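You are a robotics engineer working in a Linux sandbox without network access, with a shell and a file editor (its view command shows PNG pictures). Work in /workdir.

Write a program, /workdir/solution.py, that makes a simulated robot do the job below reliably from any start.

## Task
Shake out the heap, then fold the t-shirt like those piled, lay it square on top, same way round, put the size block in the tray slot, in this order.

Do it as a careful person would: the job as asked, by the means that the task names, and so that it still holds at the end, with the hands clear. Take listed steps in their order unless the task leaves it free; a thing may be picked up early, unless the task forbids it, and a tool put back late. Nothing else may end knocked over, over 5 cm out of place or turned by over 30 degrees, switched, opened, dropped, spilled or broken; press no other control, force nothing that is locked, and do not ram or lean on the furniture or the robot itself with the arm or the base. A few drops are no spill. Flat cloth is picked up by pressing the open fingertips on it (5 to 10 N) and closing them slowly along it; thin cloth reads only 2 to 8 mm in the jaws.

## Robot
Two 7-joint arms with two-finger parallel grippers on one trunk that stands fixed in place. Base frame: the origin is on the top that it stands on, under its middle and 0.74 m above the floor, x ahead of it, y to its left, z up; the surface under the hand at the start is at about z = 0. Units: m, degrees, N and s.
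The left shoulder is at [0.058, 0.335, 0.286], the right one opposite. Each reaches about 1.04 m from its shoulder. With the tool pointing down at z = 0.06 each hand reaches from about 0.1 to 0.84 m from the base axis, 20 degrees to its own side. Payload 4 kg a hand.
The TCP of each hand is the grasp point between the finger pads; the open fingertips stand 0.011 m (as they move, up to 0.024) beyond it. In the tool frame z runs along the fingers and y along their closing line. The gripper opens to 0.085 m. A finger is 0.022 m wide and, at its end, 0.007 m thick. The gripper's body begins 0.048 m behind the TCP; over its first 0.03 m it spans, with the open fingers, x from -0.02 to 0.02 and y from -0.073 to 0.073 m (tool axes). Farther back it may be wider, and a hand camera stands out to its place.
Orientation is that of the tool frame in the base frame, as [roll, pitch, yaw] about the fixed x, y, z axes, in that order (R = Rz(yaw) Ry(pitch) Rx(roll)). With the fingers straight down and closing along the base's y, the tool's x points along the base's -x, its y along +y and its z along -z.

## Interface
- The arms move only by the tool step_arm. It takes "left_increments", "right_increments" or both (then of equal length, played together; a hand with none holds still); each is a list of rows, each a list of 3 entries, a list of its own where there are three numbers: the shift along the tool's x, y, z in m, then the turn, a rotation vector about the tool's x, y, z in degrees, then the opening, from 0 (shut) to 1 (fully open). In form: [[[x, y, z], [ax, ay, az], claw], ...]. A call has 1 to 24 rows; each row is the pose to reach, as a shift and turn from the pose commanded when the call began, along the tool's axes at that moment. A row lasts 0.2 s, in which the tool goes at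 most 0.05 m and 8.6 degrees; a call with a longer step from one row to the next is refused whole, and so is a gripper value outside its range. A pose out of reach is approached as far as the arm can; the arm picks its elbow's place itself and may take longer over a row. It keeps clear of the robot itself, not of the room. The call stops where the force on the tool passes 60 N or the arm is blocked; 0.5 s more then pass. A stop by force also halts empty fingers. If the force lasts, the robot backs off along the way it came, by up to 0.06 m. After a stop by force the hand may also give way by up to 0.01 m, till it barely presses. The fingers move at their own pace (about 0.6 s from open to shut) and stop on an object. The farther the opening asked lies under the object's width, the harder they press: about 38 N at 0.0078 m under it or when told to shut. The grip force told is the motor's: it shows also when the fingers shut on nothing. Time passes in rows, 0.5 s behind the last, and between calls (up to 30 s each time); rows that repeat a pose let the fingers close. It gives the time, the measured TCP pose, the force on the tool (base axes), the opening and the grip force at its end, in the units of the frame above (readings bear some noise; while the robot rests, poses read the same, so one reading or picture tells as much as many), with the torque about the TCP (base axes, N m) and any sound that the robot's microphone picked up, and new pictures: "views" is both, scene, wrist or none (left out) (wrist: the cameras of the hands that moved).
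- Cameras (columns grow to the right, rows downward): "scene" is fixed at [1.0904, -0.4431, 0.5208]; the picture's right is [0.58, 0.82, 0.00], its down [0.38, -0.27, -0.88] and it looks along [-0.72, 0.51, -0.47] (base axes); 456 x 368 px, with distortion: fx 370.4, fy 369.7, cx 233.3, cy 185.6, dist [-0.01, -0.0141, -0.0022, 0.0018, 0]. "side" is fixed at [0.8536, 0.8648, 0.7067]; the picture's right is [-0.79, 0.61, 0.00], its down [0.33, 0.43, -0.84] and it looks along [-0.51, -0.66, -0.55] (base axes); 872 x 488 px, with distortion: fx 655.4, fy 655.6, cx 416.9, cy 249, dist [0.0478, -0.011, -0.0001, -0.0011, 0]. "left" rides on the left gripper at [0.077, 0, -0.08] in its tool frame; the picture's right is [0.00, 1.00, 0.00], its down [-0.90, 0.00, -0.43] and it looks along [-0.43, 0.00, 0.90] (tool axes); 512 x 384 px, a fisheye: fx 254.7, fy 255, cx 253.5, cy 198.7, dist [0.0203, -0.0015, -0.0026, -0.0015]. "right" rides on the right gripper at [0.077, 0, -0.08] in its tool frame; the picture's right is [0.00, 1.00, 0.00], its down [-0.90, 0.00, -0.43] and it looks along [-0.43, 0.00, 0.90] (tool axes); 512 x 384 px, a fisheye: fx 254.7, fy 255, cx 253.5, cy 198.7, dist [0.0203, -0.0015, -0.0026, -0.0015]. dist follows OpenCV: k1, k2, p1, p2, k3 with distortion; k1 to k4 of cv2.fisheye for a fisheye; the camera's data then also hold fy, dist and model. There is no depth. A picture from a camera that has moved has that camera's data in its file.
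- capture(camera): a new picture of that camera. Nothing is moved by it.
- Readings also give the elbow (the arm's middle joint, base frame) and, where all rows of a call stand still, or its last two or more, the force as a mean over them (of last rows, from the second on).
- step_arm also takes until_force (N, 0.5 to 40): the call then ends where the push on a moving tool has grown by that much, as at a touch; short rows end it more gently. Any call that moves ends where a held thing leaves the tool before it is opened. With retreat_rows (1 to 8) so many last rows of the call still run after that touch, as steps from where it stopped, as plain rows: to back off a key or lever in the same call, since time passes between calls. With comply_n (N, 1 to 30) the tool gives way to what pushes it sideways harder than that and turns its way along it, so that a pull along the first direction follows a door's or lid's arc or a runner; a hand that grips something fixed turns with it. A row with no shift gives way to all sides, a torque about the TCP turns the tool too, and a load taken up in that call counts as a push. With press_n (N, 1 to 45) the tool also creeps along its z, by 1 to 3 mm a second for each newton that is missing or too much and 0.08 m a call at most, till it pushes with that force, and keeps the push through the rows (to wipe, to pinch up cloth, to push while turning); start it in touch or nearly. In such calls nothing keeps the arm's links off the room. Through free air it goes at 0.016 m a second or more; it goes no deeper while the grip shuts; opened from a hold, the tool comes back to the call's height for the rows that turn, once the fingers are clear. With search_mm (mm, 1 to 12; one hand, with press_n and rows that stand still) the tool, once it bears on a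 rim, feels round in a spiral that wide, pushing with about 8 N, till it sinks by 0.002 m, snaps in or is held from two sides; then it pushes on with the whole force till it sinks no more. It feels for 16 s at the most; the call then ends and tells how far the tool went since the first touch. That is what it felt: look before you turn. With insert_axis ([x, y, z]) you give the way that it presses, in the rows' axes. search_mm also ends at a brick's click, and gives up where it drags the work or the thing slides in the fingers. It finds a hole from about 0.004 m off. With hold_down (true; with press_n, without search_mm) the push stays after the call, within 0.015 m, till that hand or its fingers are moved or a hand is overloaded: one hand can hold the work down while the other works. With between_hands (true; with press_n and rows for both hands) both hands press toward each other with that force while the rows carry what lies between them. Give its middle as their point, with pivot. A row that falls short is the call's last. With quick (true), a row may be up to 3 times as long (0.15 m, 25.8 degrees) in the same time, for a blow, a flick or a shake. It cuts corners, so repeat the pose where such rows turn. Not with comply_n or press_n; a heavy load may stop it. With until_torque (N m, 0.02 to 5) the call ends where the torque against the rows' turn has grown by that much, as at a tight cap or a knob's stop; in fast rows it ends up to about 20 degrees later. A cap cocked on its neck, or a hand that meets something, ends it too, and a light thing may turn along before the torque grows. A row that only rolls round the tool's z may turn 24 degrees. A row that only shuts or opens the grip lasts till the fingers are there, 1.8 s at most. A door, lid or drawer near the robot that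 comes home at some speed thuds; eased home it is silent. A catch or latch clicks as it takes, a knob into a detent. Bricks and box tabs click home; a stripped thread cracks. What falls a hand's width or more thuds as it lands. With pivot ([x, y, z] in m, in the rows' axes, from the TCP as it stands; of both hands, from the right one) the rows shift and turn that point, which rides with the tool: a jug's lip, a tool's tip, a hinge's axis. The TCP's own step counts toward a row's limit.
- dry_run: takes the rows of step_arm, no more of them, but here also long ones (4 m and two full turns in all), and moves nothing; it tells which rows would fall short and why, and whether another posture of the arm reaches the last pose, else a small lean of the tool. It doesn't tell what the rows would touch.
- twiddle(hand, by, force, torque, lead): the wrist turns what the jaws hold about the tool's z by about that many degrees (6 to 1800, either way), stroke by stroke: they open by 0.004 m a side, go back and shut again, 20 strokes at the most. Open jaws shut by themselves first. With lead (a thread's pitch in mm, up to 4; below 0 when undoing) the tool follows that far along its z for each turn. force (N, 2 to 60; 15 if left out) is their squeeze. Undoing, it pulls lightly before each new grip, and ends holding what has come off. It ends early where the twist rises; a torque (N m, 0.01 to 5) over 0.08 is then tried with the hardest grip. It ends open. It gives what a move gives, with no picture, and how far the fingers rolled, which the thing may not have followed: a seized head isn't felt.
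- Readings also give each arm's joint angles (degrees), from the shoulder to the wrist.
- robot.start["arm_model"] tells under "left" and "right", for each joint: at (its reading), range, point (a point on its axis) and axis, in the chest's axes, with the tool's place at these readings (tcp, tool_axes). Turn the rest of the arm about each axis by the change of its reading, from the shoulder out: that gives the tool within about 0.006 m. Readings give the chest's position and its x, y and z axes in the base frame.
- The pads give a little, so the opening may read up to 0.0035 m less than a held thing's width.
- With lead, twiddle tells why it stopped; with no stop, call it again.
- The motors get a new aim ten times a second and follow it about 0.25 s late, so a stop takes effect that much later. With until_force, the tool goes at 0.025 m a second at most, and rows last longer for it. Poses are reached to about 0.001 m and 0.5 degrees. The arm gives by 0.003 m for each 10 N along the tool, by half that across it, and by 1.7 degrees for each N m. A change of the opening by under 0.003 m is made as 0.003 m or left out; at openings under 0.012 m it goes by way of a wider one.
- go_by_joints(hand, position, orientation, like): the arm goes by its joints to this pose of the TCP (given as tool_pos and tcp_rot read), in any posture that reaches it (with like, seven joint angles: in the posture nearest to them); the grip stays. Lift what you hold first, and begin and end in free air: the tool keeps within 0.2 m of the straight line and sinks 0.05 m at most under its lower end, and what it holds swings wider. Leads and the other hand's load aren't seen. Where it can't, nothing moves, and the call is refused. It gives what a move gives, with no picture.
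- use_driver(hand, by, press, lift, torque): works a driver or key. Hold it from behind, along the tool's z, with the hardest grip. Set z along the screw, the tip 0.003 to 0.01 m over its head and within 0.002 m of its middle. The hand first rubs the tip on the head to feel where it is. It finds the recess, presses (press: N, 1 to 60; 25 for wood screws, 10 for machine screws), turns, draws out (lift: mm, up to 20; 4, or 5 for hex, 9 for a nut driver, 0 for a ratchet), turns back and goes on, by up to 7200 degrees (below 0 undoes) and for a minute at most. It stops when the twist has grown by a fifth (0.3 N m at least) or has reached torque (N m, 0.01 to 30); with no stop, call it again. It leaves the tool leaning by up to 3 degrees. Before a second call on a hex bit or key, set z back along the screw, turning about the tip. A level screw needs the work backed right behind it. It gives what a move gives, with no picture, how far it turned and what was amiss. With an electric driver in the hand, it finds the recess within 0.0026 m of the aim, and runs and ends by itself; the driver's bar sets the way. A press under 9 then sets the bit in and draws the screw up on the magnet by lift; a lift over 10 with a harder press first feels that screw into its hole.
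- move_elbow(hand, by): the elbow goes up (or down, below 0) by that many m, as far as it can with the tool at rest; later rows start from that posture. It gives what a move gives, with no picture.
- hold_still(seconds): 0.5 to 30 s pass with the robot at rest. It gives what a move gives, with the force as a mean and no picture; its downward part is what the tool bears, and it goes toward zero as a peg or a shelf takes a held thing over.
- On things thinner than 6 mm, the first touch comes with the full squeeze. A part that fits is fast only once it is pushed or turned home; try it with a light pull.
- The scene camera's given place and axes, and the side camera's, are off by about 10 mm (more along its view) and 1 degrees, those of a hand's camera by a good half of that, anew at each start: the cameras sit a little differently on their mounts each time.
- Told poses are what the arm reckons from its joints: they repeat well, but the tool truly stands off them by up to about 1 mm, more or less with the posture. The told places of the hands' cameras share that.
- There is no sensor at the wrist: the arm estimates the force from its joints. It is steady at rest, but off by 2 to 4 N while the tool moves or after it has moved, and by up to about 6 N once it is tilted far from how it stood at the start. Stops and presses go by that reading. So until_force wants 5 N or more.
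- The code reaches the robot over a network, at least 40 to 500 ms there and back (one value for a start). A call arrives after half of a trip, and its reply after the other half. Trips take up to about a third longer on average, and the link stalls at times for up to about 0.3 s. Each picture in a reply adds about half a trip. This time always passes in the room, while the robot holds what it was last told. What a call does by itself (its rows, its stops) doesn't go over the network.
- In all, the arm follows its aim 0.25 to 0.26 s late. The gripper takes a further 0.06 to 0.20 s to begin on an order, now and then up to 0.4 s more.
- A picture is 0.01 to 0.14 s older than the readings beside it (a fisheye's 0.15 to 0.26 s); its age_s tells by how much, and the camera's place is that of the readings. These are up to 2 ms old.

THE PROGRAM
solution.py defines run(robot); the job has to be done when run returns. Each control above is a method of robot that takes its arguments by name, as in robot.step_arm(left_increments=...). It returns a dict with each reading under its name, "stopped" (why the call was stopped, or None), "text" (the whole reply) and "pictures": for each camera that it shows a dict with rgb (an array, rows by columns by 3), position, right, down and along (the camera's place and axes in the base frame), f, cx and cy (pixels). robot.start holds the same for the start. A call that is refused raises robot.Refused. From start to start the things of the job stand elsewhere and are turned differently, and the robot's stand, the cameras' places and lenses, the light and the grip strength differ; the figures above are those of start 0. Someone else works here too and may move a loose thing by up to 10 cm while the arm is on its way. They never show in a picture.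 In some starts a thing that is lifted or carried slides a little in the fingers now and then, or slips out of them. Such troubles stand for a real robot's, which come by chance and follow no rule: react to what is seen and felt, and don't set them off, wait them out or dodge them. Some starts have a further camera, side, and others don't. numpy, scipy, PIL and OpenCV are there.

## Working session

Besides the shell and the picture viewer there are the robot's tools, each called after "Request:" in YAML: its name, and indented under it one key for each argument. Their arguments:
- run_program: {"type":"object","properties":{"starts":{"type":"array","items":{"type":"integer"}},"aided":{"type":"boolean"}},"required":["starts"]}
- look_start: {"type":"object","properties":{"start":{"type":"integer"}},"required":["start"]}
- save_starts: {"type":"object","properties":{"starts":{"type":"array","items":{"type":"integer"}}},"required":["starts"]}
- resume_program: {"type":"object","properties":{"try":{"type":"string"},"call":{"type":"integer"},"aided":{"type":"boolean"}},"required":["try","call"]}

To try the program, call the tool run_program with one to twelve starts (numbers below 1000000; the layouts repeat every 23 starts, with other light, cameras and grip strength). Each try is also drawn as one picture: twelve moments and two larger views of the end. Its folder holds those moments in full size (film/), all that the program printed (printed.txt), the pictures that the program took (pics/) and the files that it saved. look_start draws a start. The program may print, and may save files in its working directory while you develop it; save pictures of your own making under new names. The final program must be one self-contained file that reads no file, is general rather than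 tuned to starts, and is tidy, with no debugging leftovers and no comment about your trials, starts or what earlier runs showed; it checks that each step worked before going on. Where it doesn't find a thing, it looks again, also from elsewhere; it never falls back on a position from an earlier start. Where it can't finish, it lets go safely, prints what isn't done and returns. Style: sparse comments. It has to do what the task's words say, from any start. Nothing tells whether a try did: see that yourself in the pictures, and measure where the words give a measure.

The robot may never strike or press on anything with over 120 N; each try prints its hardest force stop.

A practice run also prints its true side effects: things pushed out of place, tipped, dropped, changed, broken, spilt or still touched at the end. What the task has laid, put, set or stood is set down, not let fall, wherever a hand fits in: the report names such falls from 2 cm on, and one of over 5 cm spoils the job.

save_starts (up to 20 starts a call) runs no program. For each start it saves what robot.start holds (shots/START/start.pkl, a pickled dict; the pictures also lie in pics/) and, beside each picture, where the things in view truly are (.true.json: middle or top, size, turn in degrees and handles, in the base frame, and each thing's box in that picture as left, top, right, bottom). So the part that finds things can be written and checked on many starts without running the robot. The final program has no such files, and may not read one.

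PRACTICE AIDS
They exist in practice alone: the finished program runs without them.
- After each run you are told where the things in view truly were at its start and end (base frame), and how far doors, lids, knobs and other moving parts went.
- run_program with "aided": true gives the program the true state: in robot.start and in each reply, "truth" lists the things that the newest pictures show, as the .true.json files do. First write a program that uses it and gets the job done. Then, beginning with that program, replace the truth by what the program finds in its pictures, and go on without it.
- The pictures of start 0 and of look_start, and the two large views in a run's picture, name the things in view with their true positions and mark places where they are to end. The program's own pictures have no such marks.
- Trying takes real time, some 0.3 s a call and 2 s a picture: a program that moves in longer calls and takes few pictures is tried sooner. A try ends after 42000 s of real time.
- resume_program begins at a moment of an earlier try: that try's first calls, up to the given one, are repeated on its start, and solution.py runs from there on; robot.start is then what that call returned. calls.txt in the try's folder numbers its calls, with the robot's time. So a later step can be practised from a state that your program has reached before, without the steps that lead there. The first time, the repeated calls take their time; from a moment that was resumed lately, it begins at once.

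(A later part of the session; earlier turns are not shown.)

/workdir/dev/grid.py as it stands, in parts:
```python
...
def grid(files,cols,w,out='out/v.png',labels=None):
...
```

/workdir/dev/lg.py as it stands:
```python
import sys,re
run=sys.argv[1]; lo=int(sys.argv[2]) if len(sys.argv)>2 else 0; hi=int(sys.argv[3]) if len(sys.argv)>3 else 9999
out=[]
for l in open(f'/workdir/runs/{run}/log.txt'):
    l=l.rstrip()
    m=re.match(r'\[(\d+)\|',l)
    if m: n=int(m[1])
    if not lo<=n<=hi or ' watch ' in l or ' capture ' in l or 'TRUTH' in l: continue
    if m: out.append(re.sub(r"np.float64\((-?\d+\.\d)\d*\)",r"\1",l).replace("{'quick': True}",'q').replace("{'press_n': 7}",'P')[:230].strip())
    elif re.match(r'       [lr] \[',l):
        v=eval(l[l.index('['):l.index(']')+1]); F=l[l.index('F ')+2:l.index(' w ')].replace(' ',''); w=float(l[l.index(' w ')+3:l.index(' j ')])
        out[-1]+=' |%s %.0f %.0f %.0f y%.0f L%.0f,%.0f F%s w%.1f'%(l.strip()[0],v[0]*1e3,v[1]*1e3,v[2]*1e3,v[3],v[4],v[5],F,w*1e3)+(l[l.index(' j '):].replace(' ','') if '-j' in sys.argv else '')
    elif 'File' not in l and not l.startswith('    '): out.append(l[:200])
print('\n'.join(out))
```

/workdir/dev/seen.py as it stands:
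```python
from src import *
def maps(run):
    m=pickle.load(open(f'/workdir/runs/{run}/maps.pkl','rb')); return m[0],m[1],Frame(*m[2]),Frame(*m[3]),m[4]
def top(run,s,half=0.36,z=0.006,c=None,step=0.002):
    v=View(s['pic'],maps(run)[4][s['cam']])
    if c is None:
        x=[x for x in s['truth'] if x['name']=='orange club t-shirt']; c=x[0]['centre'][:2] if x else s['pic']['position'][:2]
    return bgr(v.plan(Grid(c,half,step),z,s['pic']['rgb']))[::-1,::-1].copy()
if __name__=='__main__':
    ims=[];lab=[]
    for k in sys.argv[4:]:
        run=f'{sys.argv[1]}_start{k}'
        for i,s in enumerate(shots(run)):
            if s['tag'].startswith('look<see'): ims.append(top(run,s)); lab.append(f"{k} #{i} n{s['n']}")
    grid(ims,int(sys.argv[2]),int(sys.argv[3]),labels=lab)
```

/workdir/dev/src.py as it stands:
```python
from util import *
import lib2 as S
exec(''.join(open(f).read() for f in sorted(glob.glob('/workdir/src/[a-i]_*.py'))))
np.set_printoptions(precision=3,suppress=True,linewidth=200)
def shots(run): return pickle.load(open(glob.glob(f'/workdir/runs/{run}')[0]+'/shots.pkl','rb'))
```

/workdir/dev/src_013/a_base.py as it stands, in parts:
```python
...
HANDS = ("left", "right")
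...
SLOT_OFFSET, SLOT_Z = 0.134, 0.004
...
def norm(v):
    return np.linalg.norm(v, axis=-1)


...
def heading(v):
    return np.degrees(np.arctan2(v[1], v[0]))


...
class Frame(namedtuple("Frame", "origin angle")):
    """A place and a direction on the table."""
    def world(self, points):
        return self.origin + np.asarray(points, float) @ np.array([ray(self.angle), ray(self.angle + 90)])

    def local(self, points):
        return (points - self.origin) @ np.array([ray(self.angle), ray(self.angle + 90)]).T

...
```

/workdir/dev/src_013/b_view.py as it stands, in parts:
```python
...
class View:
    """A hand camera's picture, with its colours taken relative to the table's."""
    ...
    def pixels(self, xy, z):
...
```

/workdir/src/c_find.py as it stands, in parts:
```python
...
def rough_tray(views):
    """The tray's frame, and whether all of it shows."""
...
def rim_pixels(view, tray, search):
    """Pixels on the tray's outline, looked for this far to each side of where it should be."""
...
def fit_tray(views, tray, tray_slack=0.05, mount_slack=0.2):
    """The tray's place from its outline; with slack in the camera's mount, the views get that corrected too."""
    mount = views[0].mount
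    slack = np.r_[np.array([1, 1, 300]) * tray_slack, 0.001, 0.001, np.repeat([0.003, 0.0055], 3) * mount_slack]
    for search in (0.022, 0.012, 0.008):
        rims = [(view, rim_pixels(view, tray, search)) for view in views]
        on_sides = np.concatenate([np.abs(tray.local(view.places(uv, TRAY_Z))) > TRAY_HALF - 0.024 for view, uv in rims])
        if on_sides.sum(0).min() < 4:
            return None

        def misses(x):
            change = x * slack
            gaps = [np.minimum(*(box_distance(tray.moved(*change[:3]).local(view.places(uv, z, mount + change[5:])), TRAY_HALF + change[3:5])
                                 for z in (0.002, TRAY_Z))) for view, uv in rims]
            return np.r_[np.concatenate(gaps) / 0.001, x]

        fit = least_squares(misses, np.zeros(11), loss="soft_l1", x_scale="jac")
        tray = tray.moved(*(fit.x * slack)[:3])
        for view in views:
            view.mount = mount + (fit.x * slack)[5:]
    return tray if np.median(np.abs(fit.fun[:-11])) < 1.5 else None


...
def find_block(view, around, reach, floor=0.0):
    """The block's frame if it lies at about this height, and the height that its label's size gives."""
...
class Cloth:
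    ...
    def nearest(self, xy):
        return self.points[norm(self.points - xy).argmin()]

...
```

View /workdir/out/v.png

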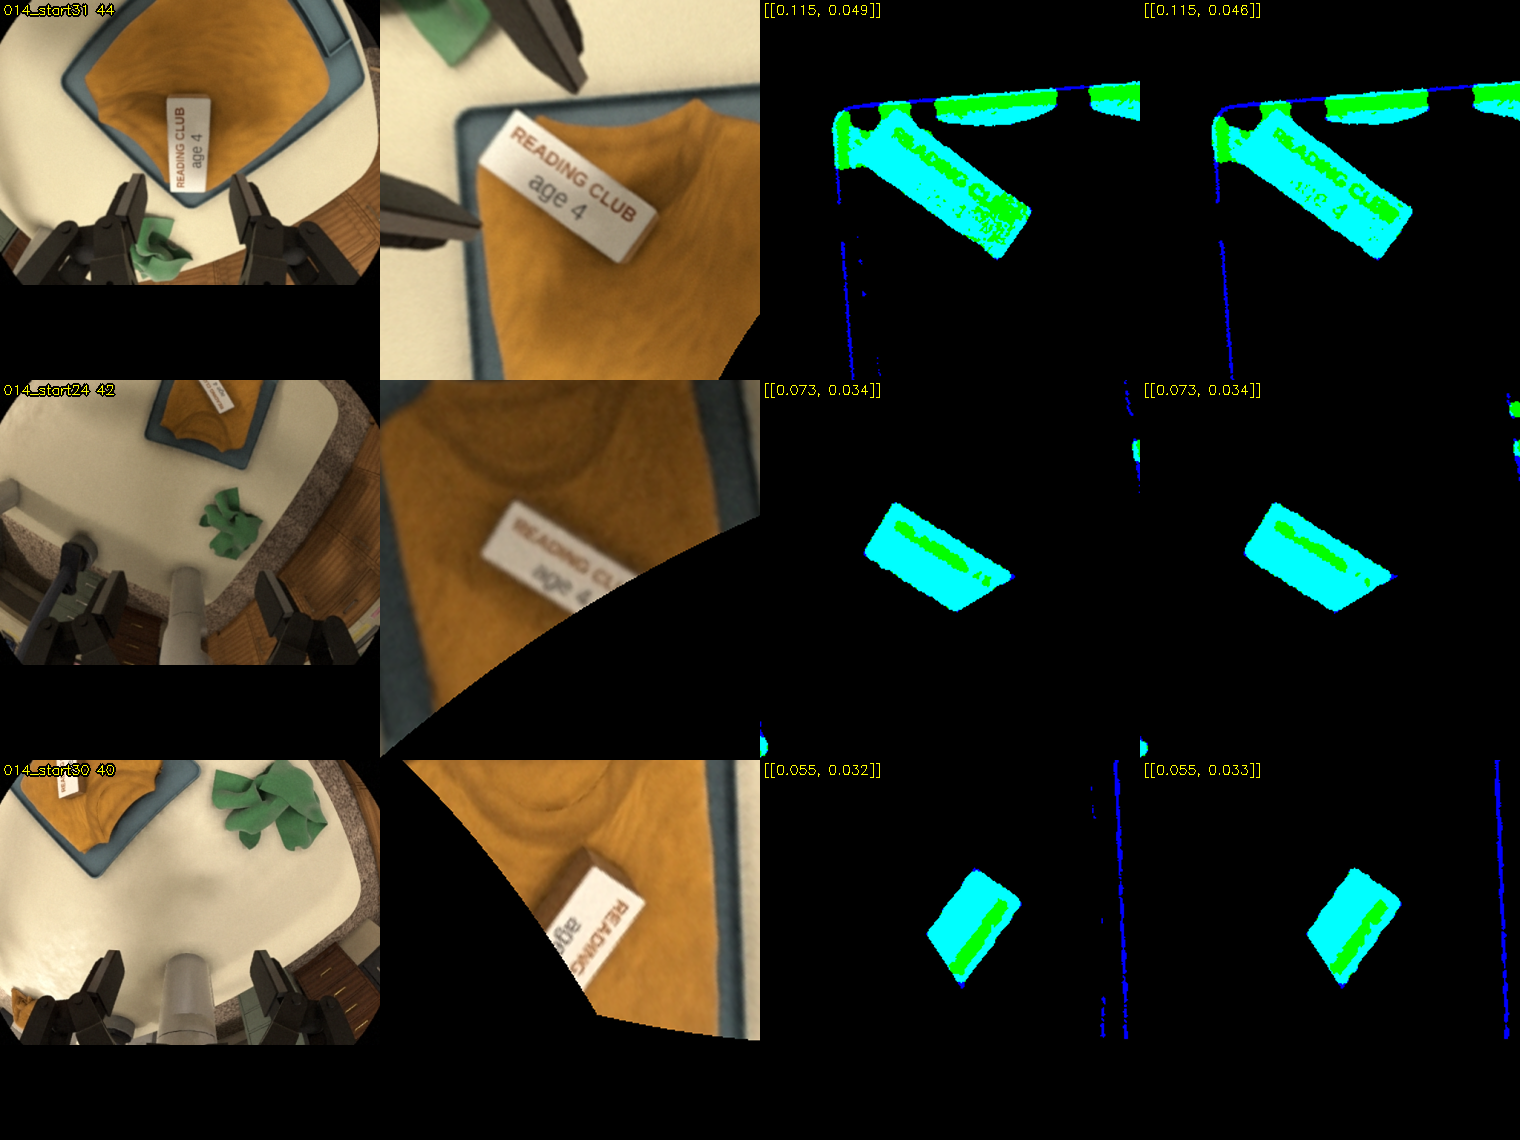

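```bash
cd /workdir && cat > dev/lt4.py <<'EOF'
from seen import *
from multiprocessing import Pool
old=View.colour
def mk(bg,bl,rb):
    def colour(s,kind):
        if kind!='label': return old(s,kind)
        red,green,blue=np.moveaxis(s.rgb,-1,0); return (blue>bg*green)&(blue>bl)&(red>rb*blue)
    return colour
P=[(1.055,0.8,0.68),(1.045,0.55,0.8),(1.045,0.55,0.84),(1.045,0.62,0.8),(1.05,0.6,0.82)]
def one(run):
    out=[]
    m=maps(run); sh=shots(run)
    for s in sh:
        if s['cam'] not in HANDS or not s['truth'] or s['tag'].startswith(('w:','set_down')): continue
        if not any(t in s['tag'] for t in('find','pick_up','is_home')): continue
        t=[x for x in s['truth'] if x['name']=='size block']
        if not t or t[0]['tilt']>3: continue
        t=t[0]; v=View(s['pic'],m[4][s['cam']]); c=np.array(t['centre'][:2]); fl=t['foot_top_z'][0]
        if fl<-0.01 or not v.pixels(c[None],fl+0.022)[1][0]: continue
        row=[]
        for p in P:
            View.colour=mk(*p)
            b,f=find_block(v,c,0.17 if 'pick_up' in s['tag'] else 0.2,fl)
            row.append((np.nan,)*3 if not b else (norm(b.origin-c),abs(nearest(b.angle-t['yaw'],0,180)),f-fl))
        out.append((run,s['n'],s['tag'],row))
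    return out
if __name__=='__main__':
    runs=[r.split('/')[-1] for r in sorted(glob.glob('/workdir/runs/01[24]_start*'))]
    R=sum(Pool(2).map(one,runs),[])
    for grp in ('find','pick_up','is_home'):
        G=[r for r in R if grp in r[2]]; A=np.array([r[3] for r in G])
        print(grp,len(A))
        for i,p in enumerate(P):
            a=A[:,i]; ok=~np.isnan(a[:,0]); print('  ',p,'found',ok.sum(),'err',np.round(np.percentile(a[ok,0],[50,90,100])*1000,1),'ang',a[ok,1].max().round(1),'dz',np.round(np.percentile(a[ok,2],[0,50,100])*1000),[(G[j][0][4:],G[j][1]) for j in np.where(~ok)[0]][:6])
        print('  large errors',[(G[j][0],G[j][1],round(A[j,0,0]*1000)) for j in range(len(G)) if A[j,0,0]>0.005])
EOF
time python dev/lt4.py
```

```text
find 43
   (1.055, 0.8, 0.68) found 38 err [ 1.2  3.2 12.7] ang 1.0 dz [-12.   0.  10.] [('start24', 42), ('start25', 48), ('start25', 58), ('start25', 68), ('start30', 40)]
   (1.045, 0.55, 0.8) found 38 err [ 1.7  4.3 12.7] ang 2.7 dz [-11.   2.  16.] [('start13', 81), ('start24', 42), ('start29', 24), ('start29', 40), ('start30', 40)]
   (1.045, 0.55, 0.84) found 31 err [ 1.3  2.7 12.7] ang 1.9 dz [-11.   2.  14.] [('start13', 81), ('start24', 42), ('start27', 51), ('start28', 44), ('start29', 24), ('start29', 40)]
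   (1.045, 0.62, 0.8) found 38 err [ 1.6  3.  12.7] ang 1.3 dz [-11.   1.   8.] [('start13', 81), ('start24', 42), ('start29', 24), ('start29', 40), ('start30', 40)]
   (1.05, 0.6, 0.82) found 35 err [ 1.6  3.4 12.7] ang 1.7 dz [-11.   0.   8.] [('start13', 81), ('start24', 42), ('start27', 51), ('start28', 44), ('start29', 24), ('start29', 40)]
  large errors [('012_start2', 83, 13)]
pick_up 44
   (1.055, 0.8, 0.68) found 35 err [ 2.3  3.9 10.7] ang 1.1 dz [-2.  1.  4.] [('start25', 42), ('start25', 52), ('start25', 62), ('start25', 72), ('start30', 44), ('start31', 44)]
   (1.045, 0.55, 0.8) found 42 err [ 2.6  5.1 10.3] ang 1.5 dz [-1.  2. 12.] [('start31', 60), ('start31', 68)]
   (1.045, 0.55, 0.84) found 44 err [ 2.8  4.8 10.3] ang 1.0 dz [-1.  2. 12.] []
   (1.045, 0.62, 0.8) found 44 err [ 2.5  7.2 10.4] ang 1.0 dz [-1.  2. 12.] []
   (1.05, 0.6, 0.82) found 44 err [ 2.4  5.  10.4] ang 1.0 dz [-2.  2.  8.] []
  large errors [('012_start2', 85, 10), ('012_start2', 87, 11)]
is_home 25
   (1.055, 0.8, 0.68) found 25 err [ 1.7  7.4 11.6] ang 1.5 dz [-4.  1.  7.] []
   (1.045, 0.55, 0.8) found 23 err [ 1.6  7.6 12.1] ang 2.7 dz [-2.  6.  9.] [('start5', 100), ('start31', 36)]
   (1.045, 0.55, 0.84) found 20 err [ 1.6  8.  12.1] ang 2.7 dz [-2.  5.  9.] [('start5', 100), ('start27', 64), ('start28', 57), ('start29', 36), ('start31', 36)]
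   (1.045, 0.62, 0.8) found 24 err [ 1.7  7.8 12.1] ang 2.7 dz [-2.  4. 10.] [('start5', 100)]
   (1.05, 0.6, 0.82) found 23 err [ 1.7  8.2 12. ] ang 1.5 dz [-3.  5.  7.] [('start27', 64), ('start28', 57)]
  large errors [('012_start2', 98, 12), ('014_start25', 36, 6), ('014_start27', 47, 8), ('014_start29', 36, 6), ('014_start31', 36, 6), ('014_start35', 45, 9)]
real	0m22.529s
user	0m38.661s
sys	0m3.578s
```

```bash
cd /workdir && cat > dev/lt5.py <<'EOF'
from seen import *
for run in [r.split('/')[-1] for r in sorted(glob.glob('/workdir/runs/01[24]_start*'))]:
    m=maps(run)
    for s in shots(run):
        if 'is_home' not in s['tag'] and not (run=='012_start2' and 'pick_up' in s['tag']): continue
        T={x['name']:x for x in s['truth']}
        if 'size block' not in T or 'tray slot' not in T: continue
        t=T['size block']; sl=Frame(np.array(T['tray slot']['top'][:2]),T['tray slot']['yaw'])
        v=View(s['pic'],m[4]['right']); c=np.array(t['centre'][:2])
        if t['foot_top_z'][0]>0.01 or t['tilt']>3: continue
        b,f=find_block(v,c,0.2,t['foot_top_z'][0])
        tr=fit_tray([v],m[2]); 
        print(run,s['n'],'true in slot',sl.local(c)*1000,'block err',b and (sl.local(b.origin)-sl.local(c))*1000,'slot err',tr and sl.local(tr.world((SLOT_OFFSET,0)))*1000,'survey slot err',sl.local(m[2].world((SLOT_OFFSET,0)))*1000)
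EOF
python dev/lt5.py
```

```text
012_start0 103 true in slot [ 0.052 -3.   ] block err [0.786 0.142] slot err [ 0.482 -1.99 ] survey slot err [ 0.246 -1.071]
012_start1 105 true in slot [ 1.622 -2.317] block err [0.159 0.426] slot err [ 0.593 -0.275] survey slot err [ 1.147 -1.203]
012_start13 94 true in slot [-2. -2.] block err [ 0.707 -0.793] slot err [ 0.452 -2.633] survey slot err [ 0.74  -2.613]
012_start17 96 true in slot [-0.946 -1.051] block err [-1.028  0.989] slot err [-0.495 -1.401] survey slot err [-1.71  -0.111]
012_start19 103 true in slot [-0.656  0.755] block err [-1.844 -0.118] slot err [-2.727 -0.839] survey slot err [-1.255 -0.117]
012_start2 85 true in slot [ 19.65  365.116] block err [9.262 4.278] slot err None survey slot err [ 8.616 -9.702]
012_start2 87 true in slot [ 19.65  365.116] block err [9.62  3.914] slot err None survey slot err [ 8.616 -9.702]
012_start2 98 true in slot [0.871 1.114] block err [ 8.263 -8.166] slot err [  8.705 -12.002] survey slot err [ 8.616 -9.702]
012_start5 100 true in slot [ 20.334 362.465] block err [-1.358  4.143] slot err [-0.962 -0.234] survey slot err [-2.328 -0.133]
012_start5 117 true in slot [0. 0.] block err [-0.34  0.66] slot err [-0.886 -0.22 ] survey slot err [-2.328 -0.133]
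012_start7 96 true in slot [-1.034 -0.964] block err [ 0.779 -0.329] slot err [ 1.077 -1.05 ] survey slot err [ 0.95  -0.812]
012_start9 118 true in slot [-0.123 -1.409] block err [-0.909 -0.545] slot err [-1.077 -0.448] survey slot err [-0.819 -0.37 ]
014_start24 57 true in slot [0.174 0.985] block err [-0.014 -0.575] slot err [-0.468 -0.262] survey slot err [-0.36   3.833]
014_start26 36 true in slot [  91.711 -218.099] block err None slot err [ 0.352 -2.064] survey slot err [-0.176 -1.805]
014_start27 47 true in slot [ 33.755 329.461] block err [1.403 8.149] slot err [-0.008  0.655] survey slot err [-0.101  0.062]
014_start27 64 true in slot [-1.     0.017] block err [-0.083 -0.302] slot err [-0.314  0.807] survey slot err [-0.101  0.062]
014_start28 57 true in slot [ 1.995 -0.14 ] block err [-0.535  3.003] slot err [-0.428  1.512] survey slot err [1.24  1.616]
014_start29 36 true in slot [ 55.341 382.024] block err [-0.466  6.127] slot err [ 1.785 -1.621] survey slot err [ 2.612 -1.312]
014_start29 53 true in slot [ 0.035 -2.   ] block err [0.911 0.855] slot err [ 1.773 -1.308] survey slot err [ 2.612 -1.312]
014_start30 63 true in slot [-1.999  0.07 ] block err [ 0.513 -0.237] slot err [ 0.131 -0.728] survey slot err [-0.092 -0.825]
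014_start32 36 true in slot [-2.175 -0.52 ] block err [-1.562  0.573] slot err [-2.113  0.449] survey slot err [-2.632  0.39 ]
014_start35 45 true in slot [144.204 347.179] block err [6.944 5.777] slot err [ 1.769 -0.767] survey slot err [0.099 0.341]
014_start35 62 true in slot [0.035 0.999] block err [2.161 0.715] slot err [1.647 0.026] survey slot err [0.099 0.341]
```

```bash
cd /workdir && python dev/lg.py 012_start2 82 100 | cut -c1-200; grep -n "tray" runs/012_start2/log.txt | head -3; python - <<'EOF'
import sys; sys.path.insert(0,'dev')
from seen import *
for s in shots('012_start2'):
    T={x['name']:x for x in s['truth'] or ()}
    if 'tray slot' in T and s['n'] in range(5,200) and not s['tag'].startswith('w:'): print(s['n'],s['tag'],T['tray slot']['top'],T.get('size block',{}).get('centre'))
EOF
```

```text
[82|208.5|6052]  look<find (4) q |l 360 680 360 y-150 L-0,0 F[-0.1,-1.3,0.9] w85.3 |r 300 -174 196 y-147 L0,0 F[1.5,0.2,-1.8] w85.3
[84|211.1|6066]  pick_up<<module> (6) q |r 332 -147 71 y-96 L-0,0 F[1.8,-0.1,-1.3] w52.4
[86|213.2|6076]  pick_up<<module> (3) q |r 322 -151 70 y-97 L0,-0 F[1.8,0.3,-1.0] w52.4
[88|214.6|6084]  pick_up<<module> (1) |r 322 -149 40 y-97 L-0,0 F[0.8,2.2,-1.0] w52.4
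[89|216.5|6091]  pick_up<<module> (1) {'until_force': 10} |r 322 -150 11 y-96 L-0,0 F[0.5,1.1,-1.1] w52.4
[90|218.0|6099]  pick_up<<module> (2) |r 322 -150 12 y-96 L-0,0 F[0.0,0.4,-0.1] w34.0
[91|222.2|6124]  set_down<<module> (13) |r 695 -216 156 y-97 L0,-0 F[1.1,-0.5,-2.3] w34.0
[93|224.0|6149]  set_down<<module> (3) |r 686 -213 35 y-98 L0,0 F[1.0,0.0,-2.2] w34.0
[94|225.9|6216]  set_down<<module> (2) {'until_force': 6} stopped in row 2 (right hand): the force on the tool changed by as much as was asked; the commanded pose now lies on the row's line, as far al
[95|227.3|6272]  let_go<<module> (2) |r 685 -214 16 y-98 L-0,0 F[0.2,0.4,-1.6] w44.0
[96|229.6|6320]  let_go<<module> (4) |r 686 -215 159 y-98 L-1,0 F[1.0,1.5,-1.1] w44.0
[97|231.5|6328]  look<is_home (5) q |l 360 680 360 y-150 L-0,0 F[0.0,-0.4,0.8] w85.3 |r 648 -219 197 y-169 L-0,-0 F[0.3,0.0,-1.2] w85.3
35:[18|39.0|158] tray Frame(origin=array([ 0.563, -0.199]), angle=np.float64(352.60944817788084)) pile Frame(origin=array([ 0.539, -0.194]), angle=174.4724578857422) [0.221 0.179] block Frame(origin=array([ 0.332, -0.152]), angle=83.8844985961914) mount [2.08  0.769 0.151 1.118 2.591 1.132] [-12.172   0.114  -0.185   1.092   0.49    1.356]
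5 survey<<module> [0.685, -0.224, 0.004] [0.325, -0.16, 0.011]
7 survey<<module> [0.685, -0.224, 0.004] [0.325, -0.16, 0.011]
8 survey<<module> [0.685, -0.224, 0.004] [0.325, -0.16, 0.011]
10 look<calibrate [0.685, -0.224, 0.004] [0.325, -0.16, 0.011]
12 look<calibrate [0.685, -0.224, 0.004] [0.325, -0.16, 0.011]
14 look<calibrate [0.685, -0.224, 0.004] [0.325, -0.16, 0.011]
16 look<survey [0.685, -0.224, 0.004] [0.325, -0.16, 0.011]
18 look<look_at_pile [0.685, -0.224, 0.004] [0.325, -0.16, 0.011]
20 look<see [0.685, -0.224, 0.004] [0.325, -0.16, 0.011]
22 look<see [0.685, -0.224, 0.004] [0.325, -0.16, 0.011]
27 trail<<module> [0.685, -0.224, 0.004] [0.325, -0.16, 0.011]
34 trail<open_up [0.685, -0.224, 0.004] [0.325, -0.16, 0.011]
43 look<see [0.685, -0.224, 0.004] [0.325, -0.16, 0.011]
45 look<is_face_up [0.685, -0.224, 0.004] [0.325, -0.16, 0.011]
54 look<see [0.685, -0.224, 0.004] [0.325, -0.16, 0.011]
56 look<is_face_up [0.685, -0.224, 0.004] [0.325, -0.16, 0.011]
65 look<look_at_pile [0.685, -0.224, 0.004] [0.325, -0.16, 0.011]
67 look<see [0.685, -0.224, 0.004] [0.325, -0.16, 0.011]
79 look<flaws [0.685, -0.224, 0.004] [0.325, -0.16, 0.011]
80 <module><_run_code [0.685, -0.224, 0.004] [0.325, -0.16, 0.011]
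81 <module><_run_code [0.685, -0.224, 0.004] [0.325, -0.16, 0.011]
83 look<find [0.685, -0.224, 0.004] [0.325, -0.16, 0.011]
85 pick_up<<module> [0.685, -0.224, 0.004] [0.325, -0.16, 0.011]
87 pick_up<<module> [0.685, -0.224, 0.004] [0.325, -0.16, 0.011]
92 set_down<<module> [0.685, -0.224, 0.004] [0.694, -0.225, 0.156]
98 look<is_home [0.685, -0.224, 0.004] [0.684, -0.223, 0.015]
```

```bash
cd /workdir && diff <(grep -A16 "def calibrate" dev/src_012/e_cell.py) <(grep -A16 "def calibrate" src/e_cell.py); diff <(grep -A26 "def fit_tray" dev/src_012/c_find.py) <(grep -A26 "def fit_tray" src/c_find.py); cat > dev/cal.py <<'EOF'
from seen import *
for run in [r.split('/')[-1] for r in sorted(glob.glob('/workdir/runs/01[24]_start*'))]:
    sh=shots(run); S=[s for s in sh if s['tag'].startswith('look<calibrate')][-3:]
    T={x['name']:x for s in S for x in s['truth']}
    views=[View(s['pic']) for s in S]
    tray=fit_tray(views,rough_tray(views[:1])[0],mount_slack=1)
    yaws=[round(heading(s['pic']['right'])) for s in S]
    print(run,'err',(tray.origin-T['shirt tray']['centre'][:2])*1000,'mount',views[0].mount*1000,yaws,[round(s['pic']['position'][2],2) for s in S])
EOF
python dev/cal.py
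```

```text
012_start0 err [ 1.551 -0.026] mount [ -3.556   5.372 -12.52   -5.485  -0.456   1.34 ] [-76, -162, 8] [np.float64(0.46), np.float64(0.36), np.float64(0.36)]
012_start1 err [0.147 0.14 ] mount [ -0.97    2.907 -10.466  -2.768  -7.139  -2.223] [-70, -155, 15] [np.float64(0.46), np.float64(0.36), np.float64(0.36)]
012_start12 err [0.671 1.24 ] mount [ 0.628  3.853 -0.067 -1.836 13.123  1.115] [-106, 168, -22] [np.float64(0.46), np.float64(0.36), np.float64(0.36)]
012_start13 err [ 1.271 -0.006] mount [ -3.519   0.748 -10.766   6.071  -3.859  -1.899] [-92, -177, -8] [np.float64(0.46), np.float64(0.36), np.float64(0.36)]
012_start15 err [-0.026 -0.432] mount [-0.439  3.746 -4.964 -0.448 -2.202 -0.441] [-62, -148, 22] [np.float64(0.46), np.float64(0.36), np.float64(0.36)]
012_start17 err [-0.91  -0.565] mount [-0.256  4.891  5.974 -7.176  1.976 -0.09 ] [-74, -159, 11] [np.float64(0.46), np.float64(0.36), np.float64(0.36)]
012_start19 err [-1.212 -1.125] mount [ 2.392  0.832 -7.081  3.787 -4.241  0.692] [-63, -150, 21] [np.float64(0.46), np.float64(0.36), np.float64(0.36)]
012_start2 err [9.793 8.927] mount [2.08  0.769 0.151 1.118 2.591 1.132] [-75, -160, 10] [np.float64(0.46), np.float64(0.36), np.float64(0.36)]
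012_start22 err [-1.009 -0.478] mount [-0.78   5.306 -8.761  7.887 -5.86  -1.176] [-63, -149, 21] [np.float64(0.46), np.float64(0.36), np.float64(0.36)]
012_start5 err [-0.748 -1.281] mount [-0.225  1.512 -9.722 -7.651 -1.073 -1.636] [-70, -154, 15] [np.float64(0.46), np.float64(0.36), np.float64(0.36)]
012_start7 err [-0.07   0.861] mount [ -2.654   1.801  -0.652 -11.955  -4.604  -2.255] [-107, 168, -23] [np.float64(0.46), np.float64(0.36), np.float64(0.36)]
012_start9 err [-1.001 -0.688] mount [-0.594 -1.028 -9.793 -7.683  8.989 -0.316] [-53, -138, 33] [np.float64(0.46), np.float64(0.36), np.float64(0.36)]
014_start24 err [0.015 1.203] mount [-0.922 -3.345 -4.9   -2.626 -0.458  3.169] [-68, -155, 15] [np.float64(0.46), np.float64(0.36), np.float64(0.36)]
014_start25 err [-0.225  0.606] mount [-2.388 -0.119 -9.849  0.496  9.878 -0.984] [-77, -161, 9] [np.float64(0.46), np.float64(0.36), np.float64(0.36)]
014_start26 err [ 1.367 -0.361] mount [  1.05    0.221 -21.218  -9.383   7.556  -0.317] [-75, -160, 10] [np.float64(0.46), np.float64(0.36), np.float64(0.36)]
014_start27 err [-0.184 -0.85 ] mount [ -1.282  -3.209 -19.807  -0.706   5.755   1.263] [-75, -160, 10] [np.float64(0.46), np.float64(0.36), np.float64(0.36)]
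014_start28 err [-0.15  -1.173] mount [-1.337  0.004 -7.697  0.966 -0.476 -4.636] [-69, -154, 16] [np.float64(0.46), np.float64(0.36), np.float64(0.36)]
014_start29 err [0.392 1.079] mount [  2.822  10.143   1.94  -13.621  -0.387  -0.551] [-99, 175, -15] [np.float64(0.46), np.float64(0.36), np.float64(0.36)]
014_start30 err [-0.15   0.493] mount [ 0.126 -3.709 -5.966 -3.523  5.811  0.331] [-107, 169, -21] [np.float64(0.46), np.float64(0.36), np.float64(0.36)]
014_start31 err [-0.232  1.037] mount [-0.325  6.598  4.682 -2.399  1.626 -5.296] [-80, -167, 3] [np.float64(0.46), np.float64(0.36), np.float64(0.36)]
014_start32 err [-1.663 -0.642] mount [-0.785 -6.156  0.452 -0.707  5.693  1.727] [-52, -138, 32] [np.float64(0.46), np.float64(0.36), np.float64(0.36)]
014_start33 err [-1.213 -0.765] mount [-1.119  4.275  0.43   2.654  0.082  2.354] [-83, -169, 1] [np.float64(0.46), np.float64(0.36), np.float64(0.36)]
014_start34 err [1.675 0.576] mount [ 2.246  0.129 -1.009 -2.746 -0.572  1.957] [-69, -154, 16] [np.float64(0.46), np.float64(0.36), np.float64(0.36)]
014_start35 err [-1.457  1.198] mount [ 3.41   6.352  4.358 -3.624  7.64   0.077] [-107, 168, -22] [np.float64(0.46), np.float64(0.36), np.float64(0.36)]
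```

```bash
cd /workdir && cat > dev/cal2.py <<'EOF'
from seen import *
run=sys.argv[1]
sh=shots(run); S=[s for s in sh if s['tag'].startswith('look<calibrate')][-3:]
T={x['name']:x for s in S for x in s['truth']}
views=[View(s['pic']) for s in S]
print([rough_tray([v]) for v in views],T['shirt tray'])
ims=[];lab=[]
def tr(f,e,a):
    if f.f_code.co_name!='fit_tray': return None
    if e=='line' and 'fit' in f.f_locals and f.f_locals['fit'] is not tr.last:
        L=f.f_locals; tr.last=L['fit']; print(L['search'],[len(uv) for v,uv in L['rims']],'x',L['fit'].x*L['slack']*1000,'med',np.median(np.abs(L['fit'].fun[:-11])).round(2),'p90',np.percentile(np.abs(L['fit'].fun[:-11]),90).round(2),L['fit'].status,L['fit'].nfev)
        for v,uv in L['rims']:
            im=bgr(v.picture['rgb']).copy()
            for p in uv: cv2.circle(im,tuple(int(round(x)) for x in p),2,(0,0,255),-1)
            ims.append(im); lab.append(str(L['search']))
    return tr
tr.last=None
t0=rough_tray(views[:1])[0]
sys.settrace(tr); tray=fit_tray(views,t0,mount_slack=1); sys.settrace(None)
grid(ims,3,512,labels=lab)
EOF
python dev/cal2.py 012_start2
```

```text
[(Frame(origin=array([ 0.563, -0.196]), angle=172.56858825683594), np.True_), (Frame(origin=array([ 0.564, -0.216]), angle=172.69424438476562), np.True_), (Frame(origin=array([ 0.543, -0.196]), angle=172.7468032836914), np.True_)] {'name': 'shirt tray', 'centre': [0.553, -0.208, 0.007], 'size': [0.25, 0.325, 0.014], 'yaw': 83.0, 'tilt': 0, 'foot_top_z': [0.0, 0.014]}
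0.022 [98, 49, 44] x [ -0.517   2.848 111.882   0.319   0.123   1.492   0.833  -0.127   1.219   3.585   1.507] med 0.13 p90 0.38 2 10
0.012 [99, 49, 49] x [-0.234 -0.197  3.487  0.109 -0.122  1.845  0.562  0.05   1.359  2.763  1.158] med 0.16 p90 0.38 2 11
0.008 [99, 49, 50] x [ 0.256  0.272 -3.542  0.096 -0.155  2.08   0.769  0.151  1.118  2.591  1.132] med 0.15 p90 0.41 2 8
```

View /workdir/out/v.png

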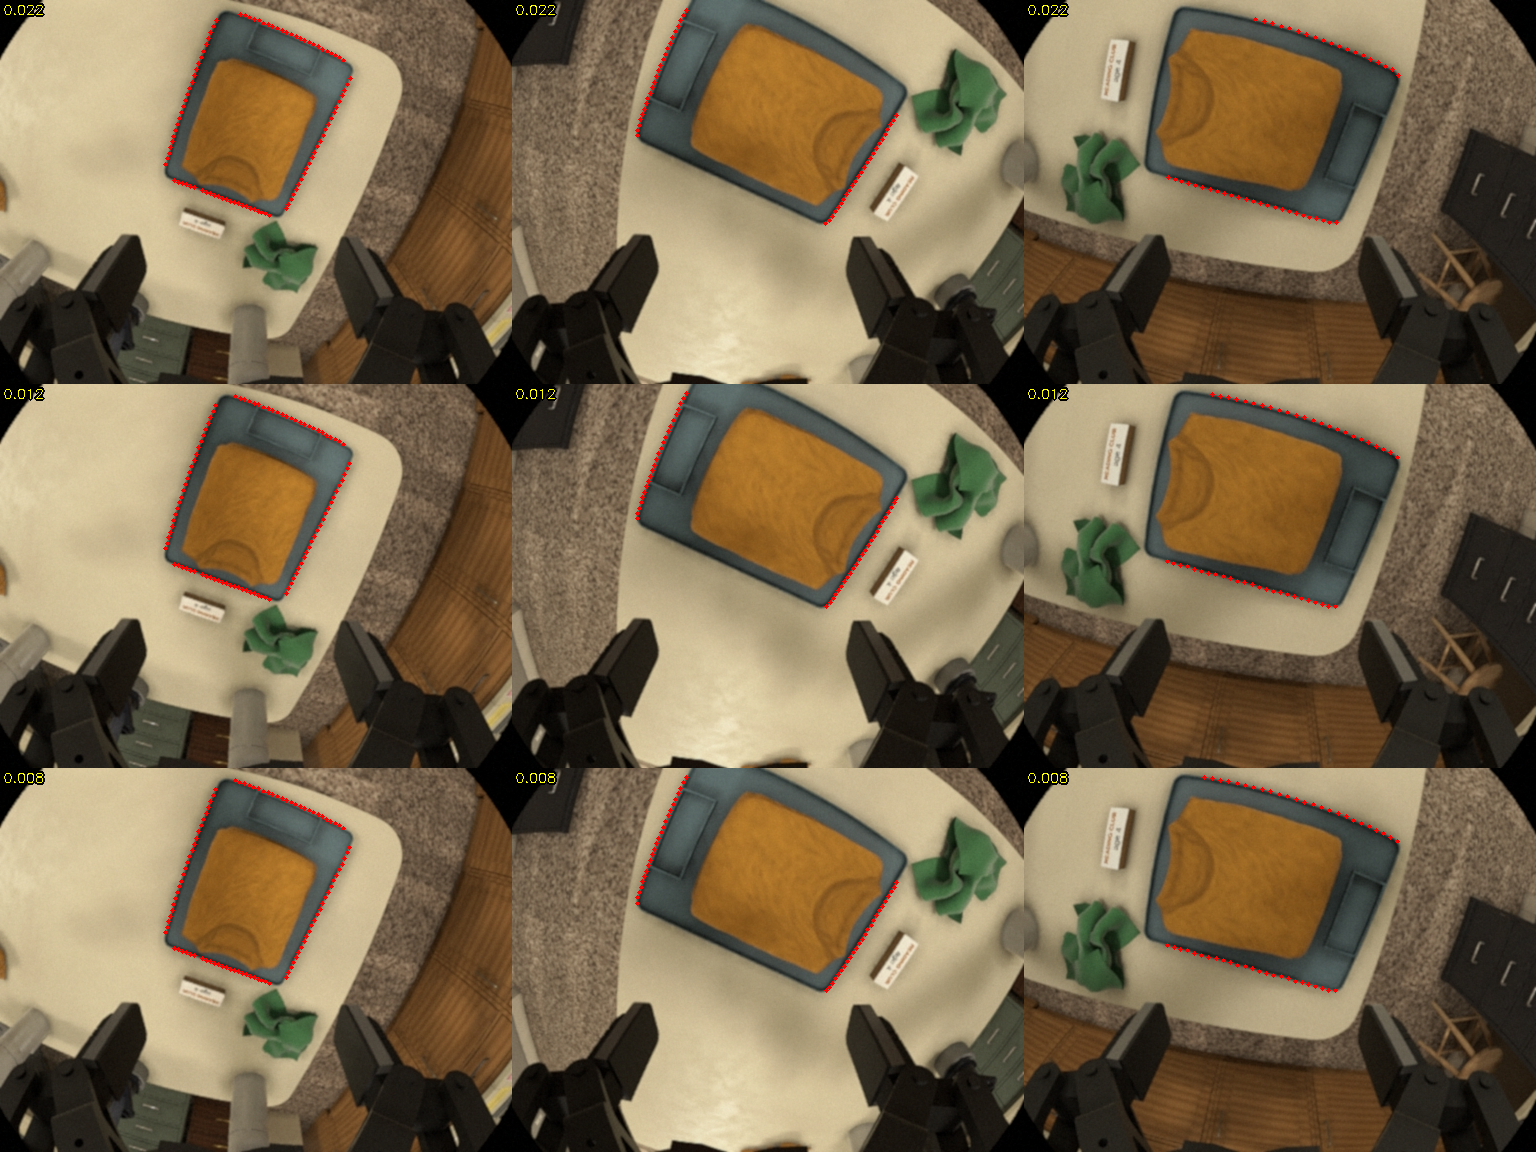

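```bash
cd /workdir && sed -i 's/for search in (0.022, 0.012, 0.008):/for search in (0.04, 0.02, 0.012, 0.008):/' src/c_find.py && cat > dev/cal.py <<'EOF'
from seen import *
import time
for run in [r.split('/')[-1] for r in sorted(glob.glob('/workdir/runs/01[124]_start*'))]:
    sh=shots(run); S=[s for s in sh if s['tag'].startswith('look<calibrate')][-3:]
    if len(S)<3: continue
    T={x['name']:x for s in S for x in s['truth']}; c=np.array(T['shirt tray']['centre'][:2])
    views=[View(s['pic']) for s in S]; t=time.time()
    tray=fit_tray(views,rough_tray(views[:1])[0],mount_slack=1); t=time.time()-t; mount=views[0].mount
    n=[len(rim_pixels(v,tray,0.008)) for v in views]
    L=View([s for s in sh if s['tag'].startswith('look<survey')][0]['pic']); ok=fit_tray([L],tray,tray_slack=0.001,mount_slack=1)
    later=[]
    for s in sh:
        if any(k in s['tag'] for k in('look_at_pile','is_home','flaws')) and s['cam']=='right':
            q=fit_tray([View(s['pic'],mount)],tray); later.append(q and round(norm(q.origin-c)*1000,1))
    print(run,'err',((tray.origin-c)*1000).round(1),n,'left',bool(ok),len(rim_pixels(L,tray,0.008)),'later',[x if x is None else float(x) for x in later],'%.1fs'%t)
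EOF
python dev/cal.py
```

```text
011_start0 err [ 1.2 -0.4] [99, 98, 100] left True 100 later [1.4] 0.6s
011_start1 err [0.2 0.2] [100, 99, 99] left True 99 later [0.5] 0.6s
011_start12 err [0.8 1.2] [99, 97, 97] left True 100 later [1.5] 0.5s
011_start13 err [ 1.4 -0. ] [100, 100, 100] left True 100 later [1.8] 0.5s
011_start15 err [-0.1 -0.5] [100, 86, 87] left True 99 later [0.7] 0.5s
011_start17 err [-1.2 -0.3] [100, 92, 95] left True 100 later [1.6] 0.5s
011_start19 err [-0.9 -0.7] [100, 88, 90] left True 100 later [1.4] 0.4s
011_start2 err [-0.3  0.7] [99, 89, 97] left True 100 later [1.0] 0.5s
011_start22 err [-1.1 -0.6] [99, 95, 96] left True 99 later [1.1] 0.5s
011_start5 err [-0.7 -1.4] [99, 98, 100] left True 96 later [1.6] 0.6s
011_start7 err [0.6 0.9] [95, 99, 92] left True 100 later [1.7] 0.5s
011_start9 err [-0.9  0.4] [100, 82, 89] left True 100 later [0.6] 0.5s
012_start0 err [ 1.5 -0. ] [99, 99, 99] left True 100 later [1.1, 1.0, 2.3] 0.6s
012_start1 err [0.1 0.1] [100, 100, 99] left True 99 later [0.4, None, 1.0] 0.5s
012_start12 err [0.7 1.2] [99, 97, 97] left True 100 later [1.6, 1.8, 1.5] 0.5s
012_start13 err [ 1.3 -0. ] [99, 100, 100] left True 100 later [1.6, 1.5, 1.8, 1.6] 0.6s
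012_start15 err [-0.  -0.4] [99, 86, 87] left True 100 later [0.6, 0.8, 0.4] 0.5s
012_start17 err [-0.9 -0.6] [98, 92, 94] left True 100 later [0.7, 1.1, 1.3, 0.8] 0.8s
012_start19 err [-1.2 -1.1] [100, 89, 90] left True 100 later [1.5, 2.2, 1.9] 0.5s
012_start2 err [-0.3  0.8] [99, 89, 99] left True 100 later [1.2, 1.2, 1.3, 2.4] 0.8s
012_start22 err [-1.  -0.5] [100, 92, 97] left True 97 later [1.1, 0.9, 1.2] 0.6s
012_start5 err [-0.7 -1.3] [99, 97, 99] left True 97 later [2.0, 0.7, 1.3, 1.2, 1.7] 0.6s
012_start7 err [-0.1  0.9] [96, 100, 92] left True 99 later [0.7, 0.7, 1.2, 0.3] 0.6s
012_start9 err [-1.  -0.7] [100, 81, 89] left True 100 later [0.6, 1.0, 0.6, 0.9] 0.6s
014_start24 err [0.  1.2] [95, 100, 96] left True 99 later [1.4, 1.6, 1.2, 3.5] 0.5s
014_start25 err [-0.2  0.6] [99, 95, 96] left True 99 later [0.9, 1.4, 2.9, 0.6, 0.7, 0.9, 1.2] 0.6s
014_start26 err [ 1.4 -0.4] [100, 100, 100] left True 100 later [0.9, 1.2, 0.8] 0.6s
014_start27 err [-0.2 -0.9] [100, 100, 99] left True 100 later [0.3, 0.5, 1.5, 0.7, 1.4] 0.6s
014_start28 err [-0.1 -1.2] [98, 98, 98] left True 99 later [0.6, 1.8, 1.7, 2.0] 0.5s
014_start29 err [0.4 1.1] [100, 100, 96] left True 100 later [1.0, 0.7, 1.3, 0.3] 0.6s
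014_start30 err [-0.2  0.5] [97, 99, 98] left True 100 later [0.4, 1.8, 1.1, 0.6, 0.9] 0.6s
014_start31 err [-0.2  1. ] [98, 100, 100] left True 96 later [1.9, 1.5, 1.9, 2.1, 2.6, 2.3, 2.6] 0.6s
014_start32 err [-1.7 -0.6] [100, 79, 85] left True 99 later [1.8, 1.4] 0.6s
014_start33 err [-1.2 -0.8] [99, 99, 97] left True 92 later [1.6, 1.4, 1.5] 0.5s
014_start34 err [1.7 0.6] [100, 95, 99] left True 100 later [2.0, 3.9, 0.3, 2.1, 2.5, 2.6, 2.2] 0.6s
014_start35 err [-1.5  1.2] [100, 93, 96] left True 100 later [1.6, 1.8, 2.5, 2.0, 2.7] 0.6s
```

```bash
cd /workdir && cat > dev/cal3.py <<'EOF'
from seen import *
run='012_start1'; m=maps(run); ims=[];lab=[]
s=[s for s in shots(run) if 'flaws' in s['tag'] or 'look_at_pile' in s['tag']]
print([(x['n'],x['tag']) for x in s])
for x in s:
    v=View(x['pic'],m[4]['right']); print(x['n'],fit_tray([v],m[2]))
    for search in (0.04,0.02,0.008):
        v=View(x['pic'],m[4]['right']); uv=rim_pixels(v,m[2],search); im=bgr(v.picture['rgb']).copy()
        for p in uv: cv2.circle(im,tuple(int(round(q)) for q in p),2,(0,0,255),-1)
        ims.append(im); lab.append(f"{x['n']} {search} {len(uv)}")
grid(ims,3,400,labels=lab)
EOF
python dev/cal3.py
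```

```text
[(18, 'look<look_at_pile'), (86, 'look<flaws')]
18 Frame(origin=array([ 0.547, -0.149]), angle=np.float64(10.315861704654996))
86 None
```

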